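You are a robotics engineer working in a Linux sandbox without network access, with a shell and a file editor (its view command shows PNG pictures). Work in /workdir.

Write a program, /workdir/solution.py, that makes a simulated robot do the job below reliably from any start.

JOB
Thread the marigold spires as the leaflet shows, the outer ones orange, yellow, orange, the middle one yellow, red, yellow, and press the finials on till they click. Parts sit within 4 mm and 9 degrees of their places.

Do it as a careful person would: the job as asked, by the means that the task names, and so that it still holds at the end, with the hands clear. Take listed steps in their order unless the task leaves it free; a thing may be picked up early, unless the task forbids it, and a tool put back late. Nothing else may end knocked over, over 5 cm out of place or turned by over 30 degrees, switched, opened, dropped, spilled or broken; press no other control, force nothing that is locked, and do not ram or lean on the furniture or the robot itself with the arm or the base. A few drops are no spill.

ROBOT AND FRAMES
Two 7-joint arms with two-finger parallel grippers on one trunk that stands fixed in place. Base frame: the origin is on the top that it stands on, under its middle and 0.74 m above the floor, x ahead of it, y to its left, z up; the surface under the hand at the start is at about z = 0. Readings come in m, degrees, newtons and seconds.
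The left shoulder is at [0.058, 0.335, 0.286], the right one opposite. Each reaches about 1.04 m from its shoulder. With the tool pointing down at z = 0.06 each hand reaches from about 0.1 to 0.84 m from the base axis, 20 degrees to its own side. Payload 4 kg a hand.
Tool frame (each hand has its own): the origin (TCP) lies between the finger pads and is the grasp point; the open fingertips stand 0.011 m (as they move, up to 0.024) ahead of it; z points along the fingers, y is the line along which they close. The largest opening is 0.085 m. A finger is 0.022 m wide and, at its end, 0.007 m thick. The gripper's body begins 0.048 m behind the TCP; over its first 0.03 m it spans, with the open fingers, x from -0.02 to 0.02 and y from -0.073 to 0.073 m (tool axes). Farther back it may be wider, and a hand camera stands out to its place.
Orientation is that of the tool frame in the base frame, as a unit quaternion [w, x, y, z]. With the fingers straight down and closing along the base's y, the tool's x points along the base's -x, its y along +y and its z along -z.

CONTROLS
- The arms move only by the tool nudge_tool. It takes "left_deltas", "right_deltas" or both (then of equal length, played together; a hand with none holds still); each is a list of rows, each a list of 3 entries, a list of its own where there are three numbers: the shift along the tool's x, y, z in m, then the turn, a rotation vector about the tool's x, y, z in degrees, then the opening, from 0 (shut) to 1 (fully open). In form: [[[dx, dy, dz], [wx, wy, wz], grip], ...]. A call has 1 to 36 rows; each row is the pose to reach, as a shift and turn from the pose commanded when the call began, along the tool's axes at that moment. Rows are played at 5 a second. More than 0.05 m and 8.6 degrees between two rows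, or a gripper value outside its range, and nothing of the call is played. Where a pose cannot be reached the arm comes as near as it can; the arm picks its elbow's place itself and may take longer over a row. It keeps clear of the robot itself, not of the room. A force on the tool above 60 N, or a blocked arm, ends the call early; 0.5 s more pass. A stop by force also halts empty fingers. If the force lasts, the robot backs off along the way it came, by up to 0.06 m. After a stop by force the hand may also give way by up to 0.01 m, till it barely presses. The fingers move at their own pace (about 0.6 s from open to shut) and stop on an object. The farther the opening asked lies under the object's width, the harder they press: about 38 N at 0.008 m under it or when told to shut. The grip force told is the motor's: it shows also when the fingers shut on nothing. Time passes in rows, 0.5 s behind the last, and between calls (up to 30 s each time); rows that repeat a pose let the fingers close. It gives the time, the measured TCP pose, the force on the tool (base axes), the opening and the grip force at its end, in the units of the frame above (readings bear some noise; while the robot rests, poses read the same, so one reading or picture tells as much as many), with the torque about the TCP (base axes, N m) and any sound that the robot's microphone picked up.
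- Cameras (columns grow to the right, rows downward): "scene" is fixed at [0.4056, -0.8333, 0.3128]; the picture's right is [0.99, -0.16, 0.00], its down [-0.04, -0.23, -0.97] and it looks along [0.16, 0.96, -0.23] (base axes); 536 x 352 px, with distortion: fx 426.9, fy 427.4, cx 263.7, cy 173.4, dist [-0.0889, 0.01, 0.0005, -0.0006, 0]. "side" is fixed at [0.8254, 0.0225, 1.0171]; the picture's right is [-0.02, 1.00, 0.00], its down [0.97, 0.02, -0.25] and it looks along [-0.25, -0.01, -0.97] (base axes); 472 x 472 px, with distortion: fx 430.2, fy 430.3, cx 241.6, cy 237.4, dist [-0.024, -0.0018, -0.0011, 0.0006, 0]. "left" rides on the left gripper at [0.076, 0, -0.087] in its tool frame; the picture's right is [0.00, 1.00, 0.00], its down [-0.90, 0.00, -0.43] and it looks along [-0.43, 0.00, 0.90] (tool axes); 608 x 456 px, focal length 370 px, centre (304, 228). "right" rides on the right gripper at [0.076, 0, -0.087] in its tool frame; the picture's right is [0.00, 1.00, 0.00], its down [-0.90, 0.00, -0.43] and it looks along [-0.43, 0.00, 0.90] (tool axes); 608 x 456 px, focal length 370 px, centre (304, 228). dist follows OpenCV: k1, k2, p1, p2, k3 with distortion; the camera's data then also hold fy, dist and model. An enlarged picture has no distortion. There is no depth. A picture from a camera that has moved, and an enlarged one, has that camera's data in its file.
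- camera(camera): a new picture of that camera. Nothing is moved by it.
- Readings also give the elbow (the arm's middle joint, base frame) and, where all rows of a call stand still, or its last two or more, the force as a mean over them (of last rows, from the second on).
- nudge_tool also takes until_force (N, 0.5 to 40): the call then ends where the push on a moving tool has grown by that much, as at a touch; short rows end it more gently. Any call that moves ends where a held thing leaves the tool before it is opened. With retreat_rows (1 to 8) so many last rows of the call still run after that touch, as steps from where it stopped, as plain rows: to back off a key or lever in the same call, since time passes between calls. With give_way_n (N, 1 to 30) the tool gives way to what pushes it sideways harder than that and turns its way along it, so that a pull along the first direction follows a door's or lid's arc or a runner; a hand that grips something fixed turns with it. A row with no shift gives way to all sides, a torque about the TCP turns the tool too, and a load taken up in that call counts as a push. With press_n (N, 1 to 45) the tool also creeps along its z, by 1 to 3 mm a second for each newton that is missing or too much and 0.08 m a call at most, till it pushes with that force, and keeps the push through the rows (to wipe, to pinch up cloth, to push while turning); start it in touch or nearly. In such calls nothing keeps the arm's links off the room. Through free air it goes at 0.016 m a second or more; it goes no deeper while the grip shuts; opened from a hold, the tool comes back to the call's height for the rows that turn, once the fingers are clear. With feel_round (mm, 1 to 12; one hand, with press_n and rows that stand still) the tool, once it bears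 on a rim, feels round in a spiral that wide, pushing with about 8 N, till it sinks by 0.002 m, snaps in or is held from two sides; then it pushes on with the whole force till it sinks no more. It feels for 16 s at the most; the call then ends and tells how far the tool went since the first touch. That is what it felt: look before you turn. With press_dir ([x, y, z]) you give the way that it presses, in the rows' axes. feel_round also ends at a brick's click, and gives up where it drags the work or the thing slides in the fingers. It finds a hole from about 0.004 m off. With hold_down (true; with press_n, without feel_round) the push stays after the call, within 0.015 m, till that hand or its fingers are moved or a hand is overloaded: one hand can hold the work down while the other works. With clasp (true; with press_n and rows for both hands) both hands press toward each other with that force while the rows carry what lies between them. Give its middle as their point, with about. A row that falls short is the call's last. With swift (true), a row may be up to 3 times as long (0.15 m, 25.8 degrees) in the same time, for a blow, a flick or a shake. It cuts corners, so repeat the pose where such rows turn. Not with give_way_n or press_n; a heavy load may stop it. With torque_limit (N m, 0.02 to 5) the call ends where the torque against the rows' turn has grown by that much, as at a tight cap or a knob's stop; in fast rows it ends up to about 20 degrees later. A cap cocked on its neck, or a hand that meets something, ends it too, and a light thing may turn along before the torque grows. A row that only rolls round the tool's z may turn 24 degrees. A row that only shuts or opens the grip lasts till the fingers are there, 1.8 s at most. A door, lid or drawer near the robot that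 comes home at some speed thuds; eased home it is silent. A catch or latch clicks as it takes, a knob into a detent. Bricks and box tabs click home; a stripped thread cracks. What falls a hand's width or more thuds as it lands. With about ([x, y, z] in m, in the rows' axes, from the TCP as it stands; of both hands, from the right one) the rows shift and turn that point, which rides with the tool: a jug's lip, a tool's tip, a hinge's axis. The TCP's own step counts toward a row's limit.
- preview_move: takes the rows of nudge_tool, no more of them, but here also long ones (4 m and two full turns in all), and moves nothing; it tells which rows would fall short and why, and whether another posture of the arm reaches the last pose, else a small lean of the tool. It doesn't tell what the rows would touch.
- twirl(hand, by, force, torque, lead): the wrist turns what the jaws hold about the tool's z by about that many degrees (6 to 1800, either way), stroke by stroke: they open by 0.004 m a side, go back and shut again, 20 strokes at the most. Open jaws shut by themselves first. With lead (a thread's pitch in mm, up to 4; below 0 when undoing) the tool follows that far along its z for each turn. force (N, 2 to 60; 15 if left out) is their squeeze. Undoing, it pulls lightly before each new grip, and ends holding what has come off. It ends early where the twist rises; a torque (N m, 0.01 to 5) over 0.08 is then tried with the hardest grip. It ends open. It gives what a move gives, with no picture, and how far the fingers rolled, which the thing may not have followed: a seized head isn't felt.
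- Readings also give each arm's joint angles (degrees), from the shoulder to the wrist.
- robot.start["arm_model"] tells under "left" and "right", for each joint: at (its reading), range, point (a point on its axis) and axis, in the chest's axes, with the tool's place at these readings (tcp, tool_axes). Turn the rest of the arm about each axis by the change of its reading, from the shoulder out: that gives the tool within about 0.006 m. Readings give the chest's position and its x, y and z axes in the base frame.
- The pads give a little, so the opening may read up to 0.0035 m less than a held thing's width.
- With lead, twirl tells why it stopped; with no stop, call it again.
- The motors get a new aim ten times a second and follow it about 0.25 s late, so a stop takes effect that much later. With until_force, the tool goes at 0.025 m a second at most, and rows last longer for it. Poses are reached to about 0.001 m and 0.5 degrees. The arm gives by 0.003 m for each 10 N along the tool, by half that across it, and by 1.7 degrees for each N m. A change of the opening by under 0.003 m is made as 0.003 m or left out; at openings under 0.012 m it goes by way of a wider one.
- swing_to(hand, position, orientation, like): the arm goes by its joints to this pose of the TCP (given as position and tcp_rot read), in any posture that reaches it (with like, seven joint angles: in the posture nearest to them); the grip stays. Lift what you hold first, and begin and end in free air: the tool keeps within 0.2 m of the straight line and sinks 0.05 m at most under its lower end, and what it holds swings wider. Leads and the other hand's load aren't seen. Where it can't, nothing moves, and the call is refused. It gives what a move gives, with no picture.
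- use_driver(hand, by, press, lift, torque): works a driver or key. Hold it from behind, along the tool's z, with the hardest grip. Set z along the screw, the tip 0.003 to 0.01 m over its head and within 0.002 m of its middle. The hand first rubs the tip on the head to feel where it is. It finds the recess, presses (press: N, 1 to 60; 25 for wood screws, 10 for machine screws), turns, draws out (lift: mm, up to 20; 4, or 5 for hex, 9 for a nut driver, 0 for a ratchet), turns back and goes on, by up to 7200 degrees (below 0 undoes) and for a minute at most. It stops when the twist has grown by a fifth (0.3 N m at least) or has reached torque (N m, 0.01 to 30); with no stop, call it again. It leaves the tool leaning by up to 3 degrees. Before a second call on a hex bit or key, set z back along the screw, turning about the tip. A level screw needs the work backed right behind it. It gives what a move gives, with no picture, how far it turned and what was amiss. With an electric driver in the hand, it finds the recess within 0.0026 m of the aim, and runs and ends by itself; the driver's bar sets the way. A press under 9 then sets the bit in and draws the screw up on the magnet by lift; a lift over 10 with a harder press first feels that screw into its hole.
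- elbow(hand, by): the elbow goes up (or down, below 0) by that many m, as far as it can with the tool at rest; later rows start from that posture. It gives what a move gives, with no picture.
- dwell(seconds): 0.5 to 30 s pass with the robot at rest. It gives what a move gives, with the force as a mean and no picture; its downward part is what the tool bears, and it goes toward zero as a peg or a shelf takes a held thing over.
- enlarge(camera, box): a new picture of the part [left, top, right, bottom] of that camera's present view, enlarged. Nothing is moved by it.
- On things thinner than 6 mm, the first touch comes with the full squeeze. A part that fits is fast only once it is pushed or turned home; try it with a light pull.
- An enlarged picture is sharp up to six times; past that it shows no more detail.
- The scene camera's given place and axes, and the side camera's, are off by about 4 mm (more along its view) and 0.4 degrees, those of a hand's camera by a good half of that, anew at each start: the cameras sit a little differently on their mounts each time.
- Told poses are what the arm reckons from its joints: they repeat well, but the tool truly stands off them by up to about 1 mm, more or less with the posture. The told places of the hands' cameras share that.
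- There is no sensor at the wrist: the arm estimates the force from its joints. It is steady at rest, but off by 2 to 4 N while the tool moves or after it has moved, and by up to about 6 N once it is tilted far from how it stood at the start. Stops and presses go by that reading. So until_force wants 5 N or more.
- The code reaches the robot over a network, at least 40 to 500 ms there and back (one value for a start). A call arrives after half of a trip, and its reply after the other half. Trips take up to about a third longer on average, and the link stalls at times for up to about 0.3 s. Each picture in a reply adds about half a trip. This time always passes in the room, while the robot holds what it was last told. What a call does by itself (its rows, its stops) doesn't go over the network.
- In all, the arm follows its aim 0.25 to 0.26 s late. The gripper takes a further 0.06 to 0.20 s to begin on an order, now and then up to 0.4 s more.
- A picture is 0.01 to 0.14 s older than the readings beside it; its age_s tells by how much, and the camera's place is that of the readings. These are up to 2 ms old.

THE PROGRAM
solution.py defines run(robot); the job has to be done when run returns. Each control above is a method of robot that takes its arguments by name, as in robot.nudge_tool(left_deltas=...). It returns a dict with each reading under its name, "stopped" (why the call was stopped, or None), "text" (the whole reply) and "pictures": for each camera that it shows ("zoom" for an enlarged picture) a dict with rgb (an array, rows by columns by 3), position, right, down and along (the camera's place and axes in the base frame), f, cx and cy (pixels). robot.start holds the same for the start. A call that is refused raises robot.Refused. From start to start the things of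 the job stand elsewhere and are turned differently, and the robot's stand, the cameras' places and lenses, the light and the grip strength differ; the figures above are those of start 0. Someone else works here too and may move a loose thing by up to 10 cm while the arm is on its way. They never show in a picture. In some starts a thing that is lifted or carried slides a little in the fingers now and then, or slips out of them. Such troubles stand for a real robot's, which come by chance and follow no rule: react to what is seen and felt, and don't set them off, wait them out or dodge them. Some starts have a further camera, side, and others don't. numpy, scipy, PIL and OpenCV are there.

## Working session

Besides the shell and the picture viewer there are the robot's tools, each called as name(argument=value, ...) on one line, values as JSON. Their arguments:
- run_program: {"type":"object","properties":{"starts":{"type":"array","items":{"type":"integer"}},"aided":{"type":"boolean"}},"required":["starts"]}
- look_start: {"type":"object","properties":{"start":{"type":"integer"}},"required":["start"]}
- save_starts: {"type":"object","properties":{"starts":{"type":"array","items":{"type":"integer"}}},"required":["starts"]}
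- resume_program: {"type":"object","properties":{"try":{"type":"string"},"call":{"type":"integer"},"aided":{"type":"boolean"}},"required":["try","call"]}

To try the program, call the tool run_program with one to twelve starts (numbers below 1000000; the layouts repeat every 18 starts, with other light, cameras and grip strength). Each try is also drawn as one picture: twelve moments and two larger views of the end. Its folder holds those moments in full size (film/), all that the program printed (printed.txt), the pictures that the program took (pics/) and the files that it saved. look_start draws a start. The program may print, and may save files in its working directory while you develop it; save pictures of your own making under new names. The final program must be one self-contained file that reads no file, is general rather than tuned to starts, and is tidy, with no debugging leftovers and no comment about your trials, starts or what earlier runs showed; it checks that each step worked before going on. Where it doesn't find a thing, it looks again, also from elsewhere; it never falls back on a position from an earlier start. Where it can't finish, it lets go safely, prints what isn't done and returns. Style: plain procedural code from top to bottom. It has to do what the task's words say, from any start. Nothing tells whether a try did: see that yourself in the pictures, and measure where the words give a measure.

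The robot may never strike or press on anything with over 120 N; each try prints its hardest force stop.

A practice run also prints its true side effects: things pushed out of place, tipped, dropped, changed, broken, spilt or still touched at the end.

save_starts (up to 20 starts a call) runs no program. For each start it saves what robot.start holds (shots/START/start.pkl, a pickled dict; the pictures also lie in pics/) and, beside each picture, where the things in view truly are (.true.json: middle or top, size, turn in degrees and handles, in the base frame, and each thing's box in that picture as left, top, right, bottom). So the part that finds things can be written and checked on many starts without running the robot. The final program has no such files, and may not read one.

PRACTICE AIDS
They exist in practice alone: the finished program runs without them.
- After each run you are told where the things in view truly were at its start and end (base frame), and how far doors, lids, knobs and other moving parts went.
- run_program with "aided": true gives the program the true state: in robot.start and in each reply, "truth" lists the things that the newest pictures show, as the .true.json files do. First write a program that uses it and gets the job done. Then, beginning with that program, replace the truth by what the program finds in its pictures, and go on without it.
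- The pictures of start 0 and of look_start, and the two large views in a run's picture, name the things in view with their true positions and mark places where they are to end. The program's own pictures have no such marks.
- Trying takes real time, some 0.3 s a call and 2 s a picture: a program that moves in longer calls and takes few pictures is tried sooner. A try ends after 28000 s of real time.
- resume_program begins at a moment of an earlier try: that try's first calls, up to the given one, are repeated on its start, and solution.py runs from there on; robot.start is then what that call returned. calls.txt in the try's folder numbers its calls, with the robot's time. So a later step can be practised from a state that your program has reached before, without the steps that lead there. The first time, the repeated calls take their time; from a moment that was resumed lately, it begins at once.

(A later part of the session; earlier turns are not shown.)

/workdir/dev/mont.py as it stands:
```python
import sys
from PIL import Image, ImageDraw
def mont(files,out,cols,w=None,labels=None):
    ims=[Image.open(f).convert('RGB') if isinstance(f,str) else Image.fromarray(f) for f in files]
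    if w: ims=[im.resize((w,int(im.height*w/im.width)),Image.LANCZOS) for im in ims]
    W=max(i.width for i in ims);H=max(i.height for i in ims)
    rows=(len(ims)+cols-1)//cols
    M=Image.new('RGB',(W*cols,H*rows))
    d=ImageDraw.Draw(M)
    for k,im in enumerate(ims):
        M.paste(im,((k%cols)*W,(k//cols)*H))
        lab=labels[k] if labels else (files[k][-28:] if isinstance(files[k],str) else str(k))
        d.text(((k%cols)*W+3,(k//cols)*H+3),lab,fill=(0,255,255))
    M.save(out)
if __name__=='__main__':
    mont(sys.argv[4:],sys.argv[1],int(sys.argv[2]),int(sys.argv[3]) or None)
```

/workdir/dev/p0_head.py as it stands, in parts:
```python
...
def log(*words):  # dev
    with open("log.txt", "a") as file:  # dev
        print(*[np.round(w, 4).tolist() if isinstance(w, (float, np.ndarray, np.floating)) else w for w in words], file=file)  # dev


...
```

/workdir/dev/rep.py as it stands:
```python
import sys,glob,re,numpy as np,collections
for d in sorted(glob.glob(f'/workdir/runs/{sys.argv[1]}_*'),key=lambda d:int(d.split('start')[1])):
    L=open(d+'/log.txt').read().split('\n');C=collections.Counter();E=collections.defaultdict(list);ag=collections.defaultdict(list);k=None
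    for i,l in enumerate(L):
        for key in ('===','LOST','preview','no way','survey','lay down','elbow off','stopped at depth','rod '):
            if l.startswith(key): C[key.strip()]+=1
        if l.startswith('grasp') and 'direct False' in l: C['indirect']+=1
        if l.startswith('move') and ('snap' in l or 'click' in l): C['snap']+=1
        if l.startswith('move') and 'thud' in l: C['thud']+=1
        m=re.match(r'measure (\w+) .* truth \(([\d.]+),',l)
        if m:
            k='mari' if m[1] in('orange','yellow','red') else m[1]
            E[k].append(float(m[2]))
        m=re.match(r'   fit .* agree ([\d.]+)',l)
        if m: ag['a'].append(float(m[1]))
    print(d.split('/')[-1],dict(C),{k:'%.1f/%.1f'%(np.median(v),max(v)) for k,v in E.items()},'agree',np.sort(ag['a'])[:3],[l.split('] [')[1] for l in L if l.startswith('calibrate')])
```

```bash
cd /workdir; python3 dev/rep.py 013; cat > dev/ev.sh <<'EOF'
#!/bin/bash
# key events of a run folder, leaving out parts that went smoothly
python3 - "$@" <<'PY'
import sys,re
L=open(f'/workdir/runs/{sys.argv[1]}/log.txt').read().split('\n');w=int(sys.argv[2]) if len(sys.argv)>2 else 150
blocks=[[]]
for i,l in enumerate(L):
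    if l.startswith('==='): blocks.append([])
    if l.startswith(('===','LOST','no way','survey','lay down','grasp','rod ','plinth','stopped','note')) or 'thud' in l or 'fall short' in l and l.startswith('move'): blocks[-1].append((i+1,l))
for b in blocks[1:]:
    ks=[l.split()[0] for _,l in b]
    if [k for k in ks if k!='stopped']==['===','grasp','rod'] and 'direct True' in b[1][1]: continue
    for i,l in b: print(i,l[:w])
PY
EOF
chmod +x dev/ev.sh; for s in 1 2 3; do echo "--- $s"; dev/ev.sh 013_start$s 130; done
```

```text
013_start1 {'survey': 2, '===': 13, 'elbow off': 6, 'rod': 12, 'indirect': 1, 'lay down': 3} {'finial': '1.6/2.3', 'leaf': '1.3/1.9', 'mari': '0.9/3.7'} agree [0.14 0.18 0.81] ['0.2815, 0.2752, -3.1679] miss 0.2782', '1.499, -0.6403, -1.6146] miss 0.4139']
013_start2 {'survey': 3, '===': 18, 'elbow off': 45, 'rod': 15, 'preview': 108, 'no way': 36, 'lay down': 1, 'snap': 3, 'LOST': 1} {'leaf': '1.2/1.9', 'mari': '1.0/3.7', 'finial': '1.1/2.6'} agree [0.23 0.51 0.61] ['-1.476, 0.27, 2.0579] miss 0.0894', '-0.4619, 0.7271, -4.0053] miss 0.5905']
013_start3 {'survey': 2, '===': 15, 'elbow off': 13, 'rod': 15, 'stopped at depth': 3, 'preview': 6, 'no way': 2, 'snap': 3} {'finial': '1.3/1.7', 'leaf': '0.6/1.6', 'mari': '1.7/3.9'} agree [0.29 0.39 0.45] ['0.6735, 0.6943, 2.2953] miss 0.2095', '0.79, -1.395, 5.6998] miss 0.8932']
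013_start4 {'survey': 2, '===': 16, 'elbow off': 15, 'rod': 19, 'lay down': 1, 'preview': 27, 'no way': 9, 'snap': 3} {'leaf': '1.0/1.5', 'mari': '1.6/3.3', 'finial': '1.6/3.7'} agree [0.13 0.25 0.32] ['-0.2268, 0.3333, 0.7193] miss 0.0986', '1.822, 2.4606, -0.8178] miss 0.8659']
013_start14 {'survey': 11, '===': 16, 'elbow off': 18, 'rod': 6, 'lay down': 2, 'indirect': 1} {'leaf': '1.0/1.6', 'mari': '0.9/1.9'} agree [0.1  0.21 0.25] ['2.6784, -0.5769, -1.3541] miss 0.2563']
013_start17 {'survey': 2, '===': 18, 'elbow off': 24, 'rod': 18, 'stopped at depth': 3, 'LOST': 1, 'preview': 12, 'no way': 4, 'lay down': 2, 'snap': 3, 'indirect': 1} {'leaf': '2.1/2.6', 'finial': '2.2/3.4', 'mari': '1.5/3.5'} agree [0.28 0.32 0.35] ['0.7342, 0.5171, -3.3926] miss 0.0854', '3.122, -1.4147, -1.5814] miss 0.8771']
--- 1
24 ===  leaf rod [0.4131, -0.1692, 0.15] from [0.5775, -0.2825, 0.008]
46 grasp right slant 0 direct True cost 0.1841 z [0.0, 0.0, -1.0] x [0.9239, -0.3827, 0.0]
81 plinth 0.77 [0.4802, -0.1212, 0.0] 66
83 survey [('yellow', [0.552, 0.282], 0.96), ('yellow', [0.47, 0.275], 0.96), ('yellow', [0.397, 0.19], 0.95), ('yellow', [0.405, 0.1
92 rod [0.4412, -0.2075, 0.1501] moved [-4.4416, -8.6048, 0.135] miss 0.0385
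524 ===  finial rod [0.4422, -0.2074, 0.1506] from [0.6075, -0.345, 0.008]
537 grasp right slant 144 direct False cost 19.7334 z [0.4282, 0.0631, -0.9015] x [-0.8919, -0.1315, -0.4328]
544 lay down []
545 lay down []
546 lay down []
--- 2
352 ===  yellow rod [0.3559, 0.0535, 0.1502] from [0.7975, 0.2, 0.008]
360 no way left [0.787, 0.2074, 0.0841]
364 no way left [0.7881, 0.2084, 0.0841]
370 grasp left slant -12 direct True cost 3.2537 z [0.1921, -0.0796, -0.9781] x [0.9037, -0.3743, 0.2079]
386 rod [0.356, 0.0532, 0.149] moved [0.1735, -0.3859, -1.2436] miss 0.1652
505 ===  finial rod [0.4958, -0.0428, 0.15] from [0.2725, -0.2375, 0.008]
514 no way left [0.2868, -0.249, 0.0838]
518 no way left [0.2718, -0.2496, 0.0853]
522 no way left [0.2922, -0.2421, 0.0857]
526 no way left [0.2826, -0.2567, 0.0857]
533 grasp right slant 84 direct True cost 10.7089 z [-0.1089, -0.0838, -0.9905] x [-0.8282, 0.5588, 0.0438]
545 no way right [0.4686, -0.0574, 0.1919]
551 no way right [0.4661, -0.0514, 0.1919]
557 no way right [0.4722, -0.0627, 0.1919]
563 no way right [0.4768, -0.0672, 0.1919]
569 no way right [0.4823, -0.0706, 0.1919]
575 no way right [0.4686, -0.0574, 0.1919]
581 no way right [0.4661, -0.0514, 0.1919]
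587 no way right [0.4722, -0.0627, 0.1919]
593 no way right [0.4768, -0.0672, 0.1919]
599 no way right [0.4823, -0.0706, 0.1919]
605 no way right [0.4686, -0.0574, 0.1919]
611 no way right [0.4661, -0.0514, 0.1919]
617 no way right [0.4722, -0.0627, 0.1919]
623 no way right [0.4768, -0.0672, 0.1919]
629 no way right [0.4823, -0.0706, 0.1919]
635 no way right [0.4686, -0.0574, 0.1919]
641 no way right [0.4661, -0.0514, 0.1919]
647 no way right [0.4722, -0.0627, 0.1919]
653 no way right [0.4768, -0.0672, 0.1919]
659 no way right [0.4823, -0.0706, 0.1919]
665 no way right [0.4686, -0.0574, 0.1919]
671 no way right [0.4661, -0.0514, 0.1919]
677 no way right [0.4722, -0.0627, 0.1919]
683 no way right [0.4768, -0.0672, 0.1919]
689 no way right [0.4823, -0.0706, 0.1919]
695 no way right [0.4686, -0.0574, 0.1919]
701 no way right [0.4661, -0.0514, 0.1919]
707 no way right [0.4722, -0.0627, 0.1919]
713 no way right [0.4768, -0.0672, 0.1919]
719 no way right [0.4823, -0.0706, 0.1919]
720 lay down [(3.4, [0.273, -0.085, 0.018], [0.86, -0.5, 0.05]), (3.9, [0.31, -0.085, 0.018], [-0.86, -0.5, 0.05]), (3.9, [0.281, -0.0
817 ===  finial rod [0.3562, 0.0534, 0.1541] from [0.4275, -0.0975, 0.008]
826 grasp left slant 84 direct True cost 7.6074 z [0.044, -0.0228, -0.9988] x [0.8871, -0.4589, 0.0496]
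833 LOST
855 plinth 0.84 [0.4283, 0.0077, 0.0] 146
857 survey [('finial', [0.41, -0.093], 0.57), ('finial', [0.497, -0.008], 0.51)]
858 ===  finial rod [0.3578, 0.0552, 0.15] from [0.4975, -0.0075, 0.008]
880 plinth 0.89 [0.4312, 0.0052, 0.0] 144
882 survey [('leaf', [0.352, 0.327], 0.71), ('finial', [0.41, -0.093], 0.69)]
--- 3
346 ===  yellow rod [0.466, 0.1345, 0.1505] from [0.8025, 0.3225, 0.008]
356 no way left [0.7925, 0.3262, 0.0864]
360 no way left [0.7935, 0.3273, 0.0864]
366 grasp left slant -12 direct True cost 3.0513 z [0.2061, -0.0271, -0.9781] x [0.9698, -0.1277, 0.2079]
382 rod [0.4661, 0.1347, 0.1509] moved [0.0979, 0.1661, 0.3404] miss 0.0987
393 ===  orange rod [0.6287, 0.0855, 0.1512] from [0.7175, 0.165, 0.008]
402 grasp left slant 0 direct True cost 0.3629 z [0.0, 0.0, -1.0] x [0.9659, -0.2588, 0.0]
443 plinth 0.73 [0.541, 0.0982, 0.0] 154
445 survey [('yellow', [0.847, 0.255], 0.93), ('orange', [0.782, 0.21], 0.89), ('finial', [0.435, -0.193], 0.75), ('finial', [0.355, -
454 rod [0.6194, 0.0634, 0.1532] moved [2.0062, 2.447, 3.1866] miss 0.5145
462 stopped at depth 38.3093
```

```bash
cd /workdir; sed -n '510,513p;533,545p;817,835p' runs/013_start2/log.txt | cut -c1-330; echo; sed -n '393,420p' runs/013_start3/log.txt | cut -c1-170
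```

```text
measure finial [0.2722, -0.2394, 0.0181] tilt 86.6 az -33 truth (0.5, [0.2, -0.4, 0.1], 87)
preview left [0.2868, -0.249, 0.0838] left hand would fall short: row 25, 26, 27, 28, 29, 30 (row 25: joint 7 at its end (1 is at the shoulder); short by 0.0 m and 27.0 degrees; another posture of the arm reaches the last pose)
preview left [0.2868, -0.249, 0.0838] left hand would fall short: row 13, 14, 15, 16, 17 (row 13: joint 7 at its end (1 is at the shoulder); short by 0.001 m and 22.0 degrees; another posture of the arm reaches the last pose)
preview left [0.2868, -0.249, 0.0838] left hand would fall short: row 14, 15, 16, 17, 18, 19 (row 14: joint 6, 7 at its end (1 is at the shoulder); short by 0.001 m and 30.0 degrees; another posture of the arm reaches the last pose)
grasp right slant 84 direct True cost 10.7089 z [-0.1089, -0.0838, -0.9905] x [-0.8282, 0.5588, 0.0438]
move right 2 [0.2804, -0.2351, 0.0709] err [0.2, -0.5, 0.2] 0.2 F [-1.6, 0.2, 3.3] 0.0355 0.1 [9, 26, -20, 135, 19, 30, 101]  t=461
move right 8 [0.2765, -0.238, 0.0363] err [0.3, 0.4, -0.3] 0.3 F [-1.4, 1.9, 2.6] 0.0355 0.1 [13, 31, -15, 137, 25, 22, 96]  t=463
   fit [0.2549, -0.227, 0.0176] [0.8352, -0.547, 0.0562] agree 0.94 painted 0.94
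measure finial [0.2724, -0.2385, 0.0188] tilt 86.8 az -33 truth (1.0, [0.4, 0.5, 0.8], 87)
move right 4 [0.2768, -0.2376, 0.036] err [-0.1, 0.0, -0.1] 0.0 F [-1.5, 0.9, 2.8] 0.0213 39.2 [13, 31, -15, 137, 25, 22, 96]  t=465
move right 3 [0.2767, -0.2376, 0.0759] err [0.0, 0.5, 0.7] 0.1 F [-1.5, 0.6, -0.9] 0.0213 38.8 [8, 24, -22, 135, 19, 32, 101]  t=466
elbow off 0.0554
elbow now 0.0554 [8, 24, -22, 135, 19, 31, 101] [-0.3, -0.3, -0.4] None t=468
preview right [0.4686, -0.0574, 0.1919] right hand would fall short: row 17, 18, 19, 20, 21, 22, 23, 24, 25 (row 17: joint 2, 6, 7 at its end (1 is at the shoulder); short by 0.002 m and 49.0 degrees; another posture of the arm reaches the last pose)
preview right [0.4686, -0.0574, 0.1919] right hand would fall short: row 18, 19, 20, 21, 22, 23, 24, 25, 26 (row 18: joint 2, 6, 7 at its end (1 is at the shoulder); short by 0.002 m and 48.0 degrees; another posture of the arm reaches the last pose)
preview right [0.4686, -0.0574, 0.1919] right hand would fall short: row 19, 20, 21, 22, 23, 24, 25, 26, 27 (row 19: joint 6, 7 at its end (1 is at the shoulder); short by 0.002 m and 47.0 degrees; another posture of the arm reaches the last pose)
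no way right [0.4686, -0.0574, 0.1919]
===  finial rod [0.3562, 0.0534, 0.1541] from [0.4275, -0.0975, 0.008]
elbow off 0.1125
elbow now 0.0724 [91, 40, 26, 93, 33, 66, 57] [0.3, 0.1, 0.1] None t=611
move left 9 [0.4275, -0.0975, 0.149] err [0.5, 0.0, -0.3] 0.4 F [1.5, 1.2, -0.2] 0.0355 0.0 [50, 42, 1, 74, -1, 64, 101]  t=614
   fit [0.4382, -0.1054, 0.0079] [-0.8868, 0.4588, 0.0551] agree 0.78 painted 0.88
measure finial [0.4195, -0.0958, 0.009] tilt 86.8 az 153 truth (1.1, [-0.5, 0.2, -1.0], 87)
move left 18 [0.4147, -0.0933, 0.0758] err [0.2, -0.5, -0.6] 0.4 F [2.0, 1.4, -0.5] 0.0355 0.1 [68, 47, 32, 86, -29, 52, -1]  t=620
   fit [0.4379, -0.1058, 0.0092] [-0.8879, 0.4567, 0.0549] agree 0.94 painted 1.00
measure finial [0.4193, -0.0962, 0.0104] tilt 86.9 az 153 truth (0.8, [-0.7, -0.2, 0.4], 87)
grasp left slant 84 direct True cost 7.6074 z [0.044, -0.0228, -0.9988] x [0.8871, -0.4589, 0.0496]
move left 2 [0.4151, -0.0941, 0.0611] err [-0.8, 0.4, 0.6] 0.5 F [0.8, 2.6, -1.0] 0.0355 0.1 [69, 48, 31, 87, -29, 50, -1]  t=621
move left 8 [0.4167, -0.0949, 0.0262] err [0.3, 0.7, 0.0] 0.3 F [1.7, 2.3, -0.3] 0.0355 0.0 [67, 52, 29, 86, -30, 47, 0]  t=624
   fit [0.4378, -0.1058, 0.0093] [-0.8877, 0.457, 0.0551] agree 0.92 painted 1.00
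measure finial [0.4191, -0.0962, 0.0104] tilt 86.8 az 153 truth (1.0, [-0.9, -0.2, 0.4], 87)
move left 4 [0.417, -0.0942, 0.0262] err [0.2, 0.0, 0.3] 0.1 F [1.8, 2.4, 0.3] 0.0213 39.1 [67, 52, 29, 86, -30, 47, 0]  t=626
move left 3 [0.4172, -0.0942, 0.0665] err [0.0, -0.8, 0.0] 0.0 F [1.8, 2.6, -0.9] 0.0075 0.0 [68, 48, 31, 85, -28, 52, -2] ['stopped in row 3 (left hand): the held thing left the tool; the commanded pose is now the measured one'] t=627
LOST
move left 4 [0.4172, -0.095, 0.0665] err [0.0, 0.0, -0.1] 0.2 F [1.7, 2.6, -0.8] 0.0355 0.0 [68, 48, 31, 85, -28, 52, -2]  t=630
move left 3 [0.4152, -0.0941, 0.1164] err [-0.4, -0.1, 0.7] 0.3 F [1.6, 0.7, -1.7] 0.0355 0.0 [69, 44, 32, 83, -25, 57, -4]  t=631

===  orange rod [0.6287, 0.0855, 0.1512] from [0.7175, 0.165, 0.008]
move left 12 [0.7175, 0.165, 0.144] err [0.8, -0.7, -0.1] 0.3 F [-1.0, 0.7, 1.1] 0.0636 0.1 [14, 60, 0, 37, 0, 83, 1]  t=326
   fit [0.7186, 0.1643, 0.0093] [-0.0082, -0.0338, 0.9994] agree 0.94 painted 1.00
measure orange [0.7185, 0.1638, 0.0253] tilt 2.0 az -104 truth (1.6, [0.5, 0.8, 1.3], 0)
   colour 1.00
move left 3 [0.7184, 0.1632, 0.0858] err [-0.5, 0.6, -0.2] 0.3 F [-1.1, 0.4, 0.8] 0.0636 0.0 [14, 63, 0, 42, 0, 75, 1]  t=328
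   fit [0.7199, 0.1634, 0.0104] [-0.0218, -0.008, 0.9997] agree 1.00 painted 1.00
measure orange [0.7196, 0.1632, 0.0264] tilt 1.3 az -160 truth (2.9, [1.6, 0.2, 2.4], 0)
   colour 1.00
grasp left slant 0 direct True cost 0.3629 z [0.0, 0.0, -1.0] x [0.9659, -0.2588, 0.0]
move left 2 [0.7192, 0.1631, 0.0719] err [0.2, 0.7, 0.4] 0.4 F [-0.5, -0.5, 0.9] 0.0636 0.1 [14, 64, 0, 43, 0, 73, 1]  t=329
move left 8 [0.7192, 0.1631, 0.0369] err [0.4, -0.7, -0.5] 0.2 F [-1.2, -0.8, 0.6] 0.0636 0.0 [14, 66, 0, 44, 0, 70, 1]  t=331
   fit [0.7193, 0.1627, 0.0098] [-0.0127, 0.0027, 0.9999] agree 1.00 painted 1.00
measure orange [0.7191, 0.1628, 0.0258] tilt 0.7 az 168 truth (2.1, [1.1, -0.2, 1.8], 0)
   colour 0.97
move left 4 [0.7196, 0.1624, 0.0364] err [0.1, -0.2, 0.7] 0.1 F [-1.1, -0.8, 0.7] 0.0449 32.0 [14, 66, 0, 44, 0, 70, 1]  t=333
move left 3 [0.7197, 0.1622, 0.0771] err [-0.6, 0.2, -0.3] 0.0 F [-1.4, 1.1, 0.1] 0.0449 32.9 [14, 64, 0, 42, 0, 74, 1]  t=334
move left 6 [0.6086, 0.039, 0.212] err [0.8, -0.3, 1.1] 0.2 F [-0.7, 0.0, 2.7] 0.0449 32.6 [27, 48, -2, 51, 1, 81, -4]  t=336
   fit [0.6089, 0.0392, 0.185] [-0.0103, 0.0128, 0.9999] agree 1.00 painted 1.00
measure orange [0.6087, 0.0394, 0.201] tilt 0.9 az 129 truth (1.3, [0.7, -0.6, 1.0], 1)
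   colour 0.96
held [-0.7063, -0.2681, 28.1451] [-0.0146, -0.0075, -0.9999]
   fit [0.6356, 0.0631, 0.1584] [0.0049, 0.0048, 1.0] agree 0.29 painted 0.74
move left 5 [0.6498, 0.1302, 0.2147] err [0.1, 0.2, -0.8] 0.3 F [-0.6, 0.6, 2.5] 0.0449 32.0 [18, 49, -1, 49, 2, 84, 4]  t=338
   fit [0.6452, 0.0781, 0.1722] [0.0011, -0.0048, 1.0] agree 0.61 painted 1.00
move left 6 [0.5855, 0.0593, 0.214] err [-0.1, 0.5, 0.5] 0.1 F [-1.0, 0.2, 0.5] 0.0449 32.1 [23, 44, -10, 59, 8, 78, 28]  t=340
   fit [0.5848, 0.0606, 0.1871] [0.0061, 0.0006, 1.0] agree 0.99 painted 1.00
measure orange [0.5849, 0.0607, 0.2031] tilt 0.3 az 5 truth (1.5, [0.9, -0.3, 1.1], 1)
```

```bash
cd /workdir; for s in 4 17; do echo "--- $s"; dev/ev.sh 013_start$s 130 | grep -v 'no way'; done; echo; dev/ev.sh 013_start14 130 | head -24
```

```text
--- 4
304 ===  red rod [0.5177, 0.131, 0.151] from [0.7825, 0.4225, 0.008]
313 grasp left slant 12 direct True cost 1.3562 z [0.1266, 0.1649, -0.9781] x [-0.5955, -0.776, -0.2079]
329 rod [0.5171, 0.1319, 0.1451] moved [-0.6222, 0.8917, -5.8836] miss 1.0232
340 rod [0.5175, 0.1312, 0.1508] moved [-0.1839, 0.2188, -0.2419] miss 0.0039
351 ===  yellow rod [0.5959, 0.1636, 0.1508] from [0.8725, 0.2825, 0.008]
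364 grasp left slant -24 direct True cost 5.9807 z [0.4067, -0.0, -0.9135] x [0.9135, -0.0, 0.4067]
407 plinth 0.93 [0.5188, 0.1303, 0.0] 22
409 survey [('orange', [0.755, 0.17], 0.9), ('orange', [0.812, 0.225], 0.89), ('yellow', [0.812, 0.337], 0.88), ('finial', [0.322, -0.
418 rod [0.5871, 0.1626, 0.1177] moved [-10.4952, 0.5196, -32.2953] miss 2.0212
429 rod [0.5937, 0.1543, 0.1103] moved [-3.9084, -7.789, -39.7437] miss 4.6014
446 rod [0.5986, 0.1633, 0.1071] moved [0.9463, 1.1636, -42.8605] miss 0.9794
447 lay down [(0.2, [0.336, -0.006, 0.009], [0.0, 0.0, 1.0]), (0.2, [0.336, -0.006, 0.009], [0.0, 0.0, 1.0]), (0.2, [0.386, -0.055, 0.
492 ===  orange rod [0.44, 0.0984, 0.15] from [0.755, 0.17, 0.008]
509 grasp left slant 12 direct True cost 2.2809 z [0.0271, -0.2061, -0.9781] x [-0.1277, 0.9698, -0.2079]
526 rod [0.4394, 0.0991, 0.1511] moved [-0.6294, 0.6217, 1.0889] miss 0.0067
537 ===  yellow rod [0.5188, 0.1303, 0.15] from [0.8125, 0.3375, 0.008]
546 grasp left slant 12 direct True cost 2.1423 z [0.1801, -0.104, -0.9781] x [-0.8471, 0.4891, -0.2079]
575 rod [0.5178, 0.1314, 0.1509] moved [-1.0243, 1.0716, 0.8824] miss 0.0509
586 ===  orange rod [0.596, 0.1637, 0.1513] from [0.8125, 0.225, 0.008]
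595 grasp left slant 12 direct True cost 2.6854 z [0.1649, -0.1266, -0.9781] x [-0.776, 0.5955, -0.2079]
615 rod [0.5962, 0.1641, 0.151] moved [0.208, 0.4474, -0.3458] miss 0.0279
712 ===  finial rod [0.5962, 0.1641, 0.151] from [0.5025, -0.1575, 0.008]
738 grasp right slant 60 direct True cost 8.3798 z [-0.2692, -0.3711, -0.8887] x [-0.5218, -0.7194, 0.4585]
753 rod [0.5954, 0.166, 0.1491] moved [-0.7923, 1.9152, -1.8935] miss 0.2244
--- 17
354 ===  yellow rod [0.4267, 0.1287, 0.1508] from [0.79, 0.2675, 0.008]
363 grasp left slant 12 direct True cost 1.563 z [0.147, -0.147, -0.9781] x [-0.6917, 0.6917, -0.2079]
371 LOST
391 plinth 1.09 [0.5041, 0.0912, 0.0] 154
393 survey [('orange', [0.687, 0.142], 0.91), ('yellow', [0.877, 0.195], 0.91), ('yellow', [0.782, 0.267], 0.9), ('orange', [0.8, 0.15
394 ===  yellow rod [0.4277, 0.1284, 0.15] from [0.8775, 0.195, 0.008]
403 grasp left slant -24 direct True cost 5.3458 z [0.4033, -0.0531, -0.9135] x [0.9057, -0.1192, 0.4067]
419 rod [0.4297, 0.1306, 0.1201] moved [1.9201, 2.1638, -29.8708] miss 1.0239
436 rod [0.4323, 0.1265, 0.1456] moved [4.5782, -1.8924, -4.4151] miss 2.8782
457 rod [0.4254, 0.1304, 0.1198] moved [-2.3083, 1.9686, -30.1797] miss 1.0401
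486 lay down [(0.2, [0.387, -0.077, 0.009], [0.0, 0.0, 1.0]), (0.2, [0.387, -0.077, 0.009], [0.0, 0.0, 1.0]), (0.2, [0.387, -0.077, 0.
699 ===  finial rod [0.5015, 0.0902, 0.1545] from [0.44, -0.2875, 0.008]
714 grasp right slant 84 direct False cost 21.3928 z [-0.1101, 0.2374, -0.9651] x [0.8305, 0.5554, 0.0419]
721 lay down [(2.8, [0.397, -0.095, 0.018], [-0.5, 0.86, 0.05]), (2.9, [0.399, -0.176, 0.018], [-1.0, 0.0, 0.05]), (3.0, [0.405, -0.08

73 ===  leaf rod [0.5436, 0.1494, 0.15] from [0.8975, 0.25, 0.008]
82 grasp left slant -24 direct True cost 7.4902 z [0.4033, -0.0531, -0.9135] x [0.9057, -0.1192, 0.4067]
106 rod [0.544, 0.149, 0.1084] moved [0.4451, -0.4398, -41.6347] miss 0.2931
137 rod [0.5437, 0.15, 0.0948] moved [0.1382, 0.5166, -55.2297] miss 0.2312
148 lay down [(1.5, [0.764, 0.309, 0.009], [0.0, 0.0, 1.0]), (1.5, [0.764, 0.309, 0.009], [0.0, 0.0, 1.0]), (1.6, [0.764, 0.239, 0.009
191 ===  leaf rod [0.5117, 0.2283, 0.15] from [0.9475, 0.1525, 0.008]
200 grasp left slant -48 direct False cost 20.6073 z [0.7368, -0.097, -0.6691] x [0.6634, -0.0873, 0.7431]
208 lay down [(2.0, [0.764, 0.309, 0.009], [0.0, 0.0, 1.0]), (2.2, [0.764, 0.239, 0.009], [0.0, 0.0, 1.0]), (2.2, [0.764, 0.239, 0.009
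289 ===  yellow rod [0.5435, 0.1494, 0.1502] from [0.1875, 0.2275, 0.008]
316 plinth 1.15 [0.5443, 0.154, 0.0] 112
318 survey [('yellow', [0.187, 0.225], 0.93), ('yellow', [0.335, 0.125], 0.93), ('yellow', [0.195, 0.302], 0.92), ('yellow', [0.257, 0
319 ===  yellow rod [0.5443, 0.154, 0.15] from [0.335, 0.125, 0.008]
343 plinth 1.06 [0.5461, 0.1494, 0.0] 112
345 survey [('yellow', [0.337, 0.125], 0.94), ('yellow', [0.187, 0.225], 0.93), ('yellow', [0.257, 0.135], 0.93), ('yellow', [0.197, 0
346 ===  yellow rod [0.5461, 0.1494, 0.15] from [0.2575, 0.135, 0.008]
370 plinth 1.21 [0.5452, 0.1517, 0.0] 112
372 survey [('yellow', [0.187, 0.225], 0.94), ('yellow', [0.197, 0.302], 0.93), ('yellow', [0.335, 0.125], 0.93), ('yellow', [0.257, 0
373 ===  yellow rod [0.5452, 0.1517, 0.15] from [0.1975, 0.3025, 0.008]
397 plinth 1.15 [0.5443, 0.154, 0.0] 112
399 survey [('yellow', [0.187, 0.225], 0.93), ('yellow', [0.195, 0.302], 0.92), ('yellow', [0.335, 0.125], 0.92), ('yellow', [0.257, 0
400 ===  yellow rod [0.5443, 0.154, 0.15] from [0.1875, 0.225, 0.008]
424 plinth 1.06 [0.5461, 0.1494, 0.0] 112
426 survey [('yellow', [0.337, 0.125], 0.94), ('yellow', [0.197, 0.302], 0.93), ('yellow', [0.187, 0.225], 0.93), ('yellow', [0.257, 0
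427 ===  yellow rod [0.5461, 0.1494, 0.15] from [0.3375, 0.125, 0.008]
```

```bash
cd /workdir; sed -n '289,298p;319,324p;346,351p' runs/013_start14/log.txt | cut -c1-200; cat > dev/picat.py <<'EOF'
# zoom picture belonging to the 'fit' log line number(s): fits map 1:1 onto enlarge calls except colour-only checks
import sys,glob,re
def zoom_at(run,lines):
    L=open(f'/workdir/runs/{run}/log.txt').read().split('\n');Z=sorted(glob.glob(f'/workdir/runs/{run}/pics/*_zoom.png'),key=lambda f:int(f.split('/')[-1].split('_')[0]));k=-1;M={}
    for i,l in enumerate(L):
        if l.startswith('   fit') or l.startswith('   colour') and not L[i-1].startswith('measure'): k+=1
        M[i+1]=k
    return [Z[M[n]] for n in lines]
if __name__=='__main__': print(' '.join(zoom_at(sys.argv[1],map(int,sys.argv[2:]))))
EOF
sed -n '90,106p' runs/013_start14/log.txt | grep -n fit | cut -c1-120; sed -n '411,419p' runs/013_start17/log.txt | grep -n fit| cut -c1-120
python3 dev/mont.py dev/m2.png 4 400 $(python3 dev/picat.py 013_start14 94 96 103 105 293 322) $(python3 dev/picat.py 013_start17 416 418)
```

```text
===  yellow rod [0.5435, 0.1494, 0.1502] from [0.1875, 0.2275, 0.008]
move left 14 [0.4, 0.46, 0.4] err [0.8, 0.0, -1.2] 0.5 F [1.5, 0.3, -0.7] 0.064 0.1 [-65, 13, -56, 81, 11, 92, 10]  t=255
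move left 1 [0.4008, 0.46, 0.41] err [-0.6, 0.1, 0.5] 0.3 F [-1.0, 1.3, 0.3] 0.064 0.0 [-64, 13, -56, 79, 11, 94, 10]  t=256
swing left [-0.0006, 0.0001, -0.0003] [-22.8, 6.8, -1.7, 82.3, 0.0, 91.0, 21.2] None
move right 17 [0.537, 0.0932, 0.224] err [-0.2, -0.4, -1.1] 0.3 F [0.7, 1.5, 0.0] 0.0851 0.1 [32, 58, -21, 31, 8, 98, -64]  t=263
   fit [0.5456, 0.1528, 0.1506] [0.0019, 0.0001, 1.0] agree 0.96 painted 1.00
move right 16 [0.4894, 0.1589, 0.2252] err [0.9, 0.2, 0.1] 0.1 F [0.0, 0.2, 0.8] 0.0851 0.0 [40, 56, -32, 36, 26, 92, 22]  t=267
   fit [0.5454, 0.1435, 0.142] [-0.0018, 0.0023, 1.0] agree 0.94 painted 1.00
elbow off 0.0589
elbow now 0.0103 [48, 53, -2, 38, 2, 89, 31] [-0.2, -0.4, -0.2] None t=269
===  yellow rod [0.5443, 0.154, 0.15] from [0.335, 0.125, 0.008]
move right 17 [0.538, 0.0979, 0.2239] err [0.4, -0.7, -1.8] 0.3 F [0.7, -0.2, 0.3] 0.0851 0.1 [32, 59, -24, 29, 12, 98, -64]  t=298
   fit [0.5456, 0.1528, 0.1504] [0.0014, -0.0003, 1.0] agree 0.96 painted 1.00
move right 16 [0.4901, 0.1633, 0.225] err [0.3, -0.0, -0.1] 0.4 F [1.0, 0.8, 0.2] 0.0851 0.0 [40, 57, -34, 36, 28, 92, 21]  t=301
   fit [0.5428, 0.1492, 0.1528] [-0.0032, 0.0015, 1.0] agree 0.77 painted 1.00
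elbow off 0.0606
===  yellow rod [0.5461, 0.1494, 0.15] from [0.2575, 0.135, 0.008]
move right 17 [0.5395, 0.0933, 0.2239] err [-1.1, 0.2, 0.0] 0.2 F [1.6, -0.7, -1.0] 0.0851 0.1 [33, 58, -18, 30, 6, 98, -63]  t=332
   fit [0.5457, 0.1528, 0.1507] [0.0023, 0.0001, 1.0] agree 0.95 painted 1.00
move right 16 [0.492, 0.1591, 0.225] err [0.0, -1.0, -0.5] 0.5 F [-2.1, -0.2, -0.8] 0.0851 0.0 [40, 56, -29, 37, 24, 91, 23]  t=336
   fit [0.5453, 0.1433, 0.1422] [-0.0025, 0.003, 1.0] agree 0.93 painted 1.00
elbow off 0.0537
2:   fit [0.5131, 0.1097, 0.1859] [0.0029, -0.007, 1.0] agree 1.00 painted 1.00
6:   fit [0.5442, 0.1525, 0.1662] [0.0114, -0.0014, 0.9999] agree 0.27 painted 0.09
8:   fit [0.5429, 0.1489, 0.1521] [-0.0002, 0.0009, 1.0] agree 0.56 painted 0.67
10:   fit [0.4962, 0.1641, 0.1847] [-0.0064, 0.0023, 1.0] agree 1.00 painted 1.00
14:   fit [0.5346, 0.1471, 0.1395] [-0.0016, 0.0006, 1.0] agree 0.54 painted 0.91
16:   fit [0.5503, 0.1417, 0.1477] [0.0012, 0.0017, 1.0] agree 0.66 painted 0.64
2:   fit [0.4166, 0.0771, 0.1817] [0.0388, 0.0812, 0.9959] agree 0.92 painted 1.00
6:   fit [0.4349, 0.1156, 0.1621] [-0.01, -0.0031, 0.9999] agree 0.49 painted 0.38
8:   fit [0.4327, 0.1331, 0.1525] [-0.0041, 0.0041, 1.0] agree 0.69 painted 0.91
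```

View /workdir/dev/m2.png

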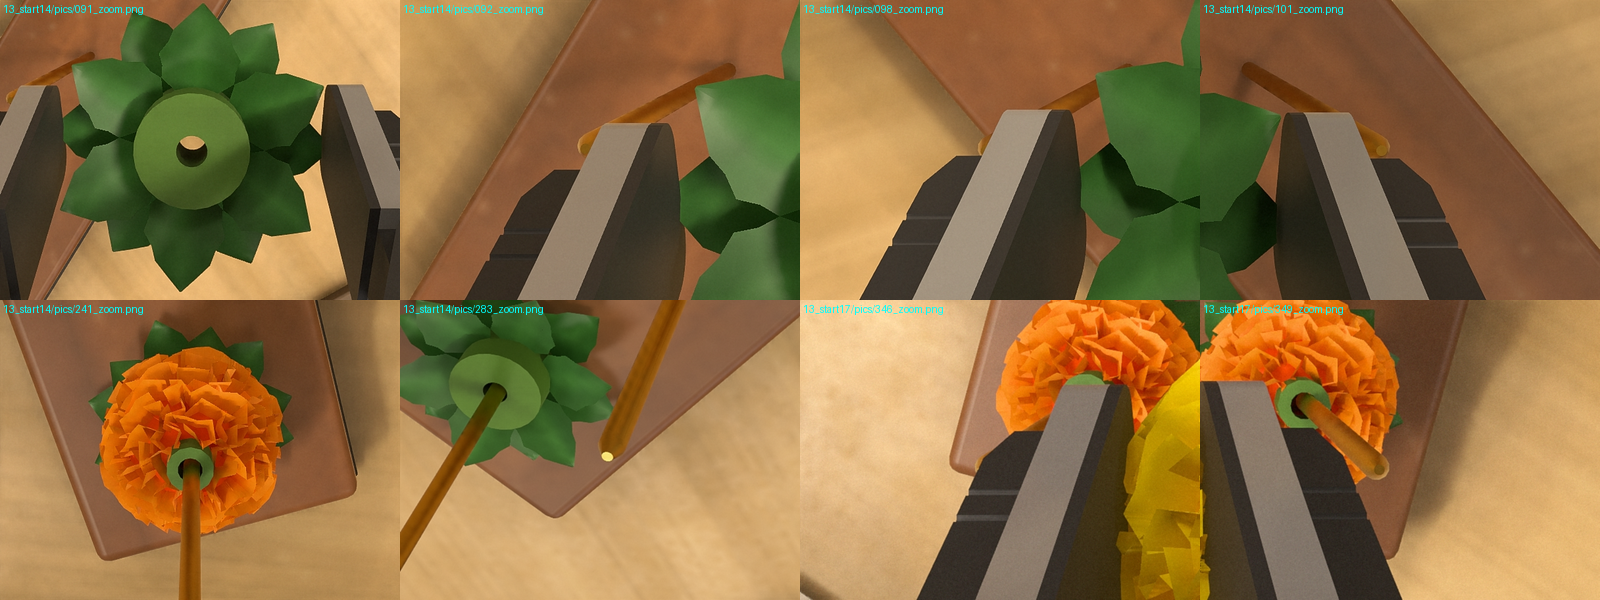

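```bash
cd /workdir
python3 - <<'EOF'
import glob,re,numpy as np,collections
A=collections.defaultdict(list)
for d in sorted(glob.glob('/workdir/runs/01[23]_*')):
    L=open(d+'/log.txt').read().split('\n');F=[]
    for i,l in enumerate(L):
        if 'snap' in l: F.append(re.search(r'F \[.*?, .*?, (.*?)\]',L[i-1])[1])
        m=re.match(r'   fit .* agree ([\d.]+)',l)
        if m:
            n=re.match(r'measure (\w+)',L[i+1]);k=n[1] if n else 'rod/none'
            A['mari' if k in('orange','yellow','red') else k].append(float(m[1]))
    print(d[-11:],F)
for k,v in A.items(): print(k,len(v),np.percentile(v,[0,1,5,20,50]).round(2))
EOF
sed -n '364,371p' runs/013_start17/log.txt | cut -c1-200;  sed -n '525,543p' runs/013_start1/log.txt | grep -E 'measure' | cut -c1-200
```

```text
/012_start0 ['21.4', '15.0', '14.1']
/013_start1 []
013_start14 []
013_start17 ['21.1', '-0.9', '19.3']
/013_start2 ['15.7', '18.1', '18.9']
/013_start3 ['20.9', '15.5', '21.7']
/013_start4 ['13.4', '11.9', '14.5']
rod/none 297 [0.1  0.18 0.39 0.73 0.95]
finial 117 [0.71 0.73 0.75 0.78 0.86]
leaf 120 [0.85 0.85 0.9  0.97 0.99]
mari 303 [0.81 0.85 0.9  0.93 0.96]
move left 2 [0.7843, 0.2711, 0.0712] err [0.6, -0.1, 0.7] 0.2 F [0.3, -0.2, -0.3] 0.0636 0.1 [7, 64, 18, 44, -27, 66, -126]  t=307
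move left 8 [0.7894, 0.266, 0.0369] err [-0.6, -0.2, -0.7] 0.3 F [1.0, -1.8, -0.2] 0.0636 0.1 [7, 68, 17, 43, -27, 64, -125]  t=310
   fit [0.7899, 0.2657, 0.0098] [0.0095, -0.0072, 0.9999] agree 0.99 painted 1.00
measure yellow [0.79, 0.2656, 0.0258] tilt 0.7 az -37 truth (2.4, [0.0, 1.6, 1.8], 0)
   colour 0.88
move left 4 [0.7888, 0.2658, 0.0362] err [0.1, 0.2, 0.8] 0.0 F [1.0, -1.8, -0.1] 0.0444 29.0 [7, 68, 17, 43, -27, 64, -125]  t=312
move left 3 [0.7889, 0.266, 0.077] err [0.1, 0.0, -0.7] 0.1 F [-0.6, 0.2, 0.8] 0.0369 0.0 [7, 65, 18, 41, -27, 68, -126] ['stopped in row 3 (left hand): the held thing left the tool; the commanded pos
LOST
measure finial [0.6418, -0.4163, 0.0085] tilt 86.7 az 74 truth (1.6, [-0.2, -0.3, -1.5], 87)
measure finial [0.611, -0.3452, 0.0101] tilt 118.4 az 8 truth (1.4, [-1.0, -0.2, -0.9], 118)
measure finial [0.6103, -0.3455, 0.0119] tilt 118.4 az 8 truth (2.0, [-1.7, -0.5, 0.9], 118)
measure finial [0.6099, -0.3454, 0.0118] tilt 118.8 az 8 truth (2.3, [-2.1, -0.4, 0.8], 118)
```

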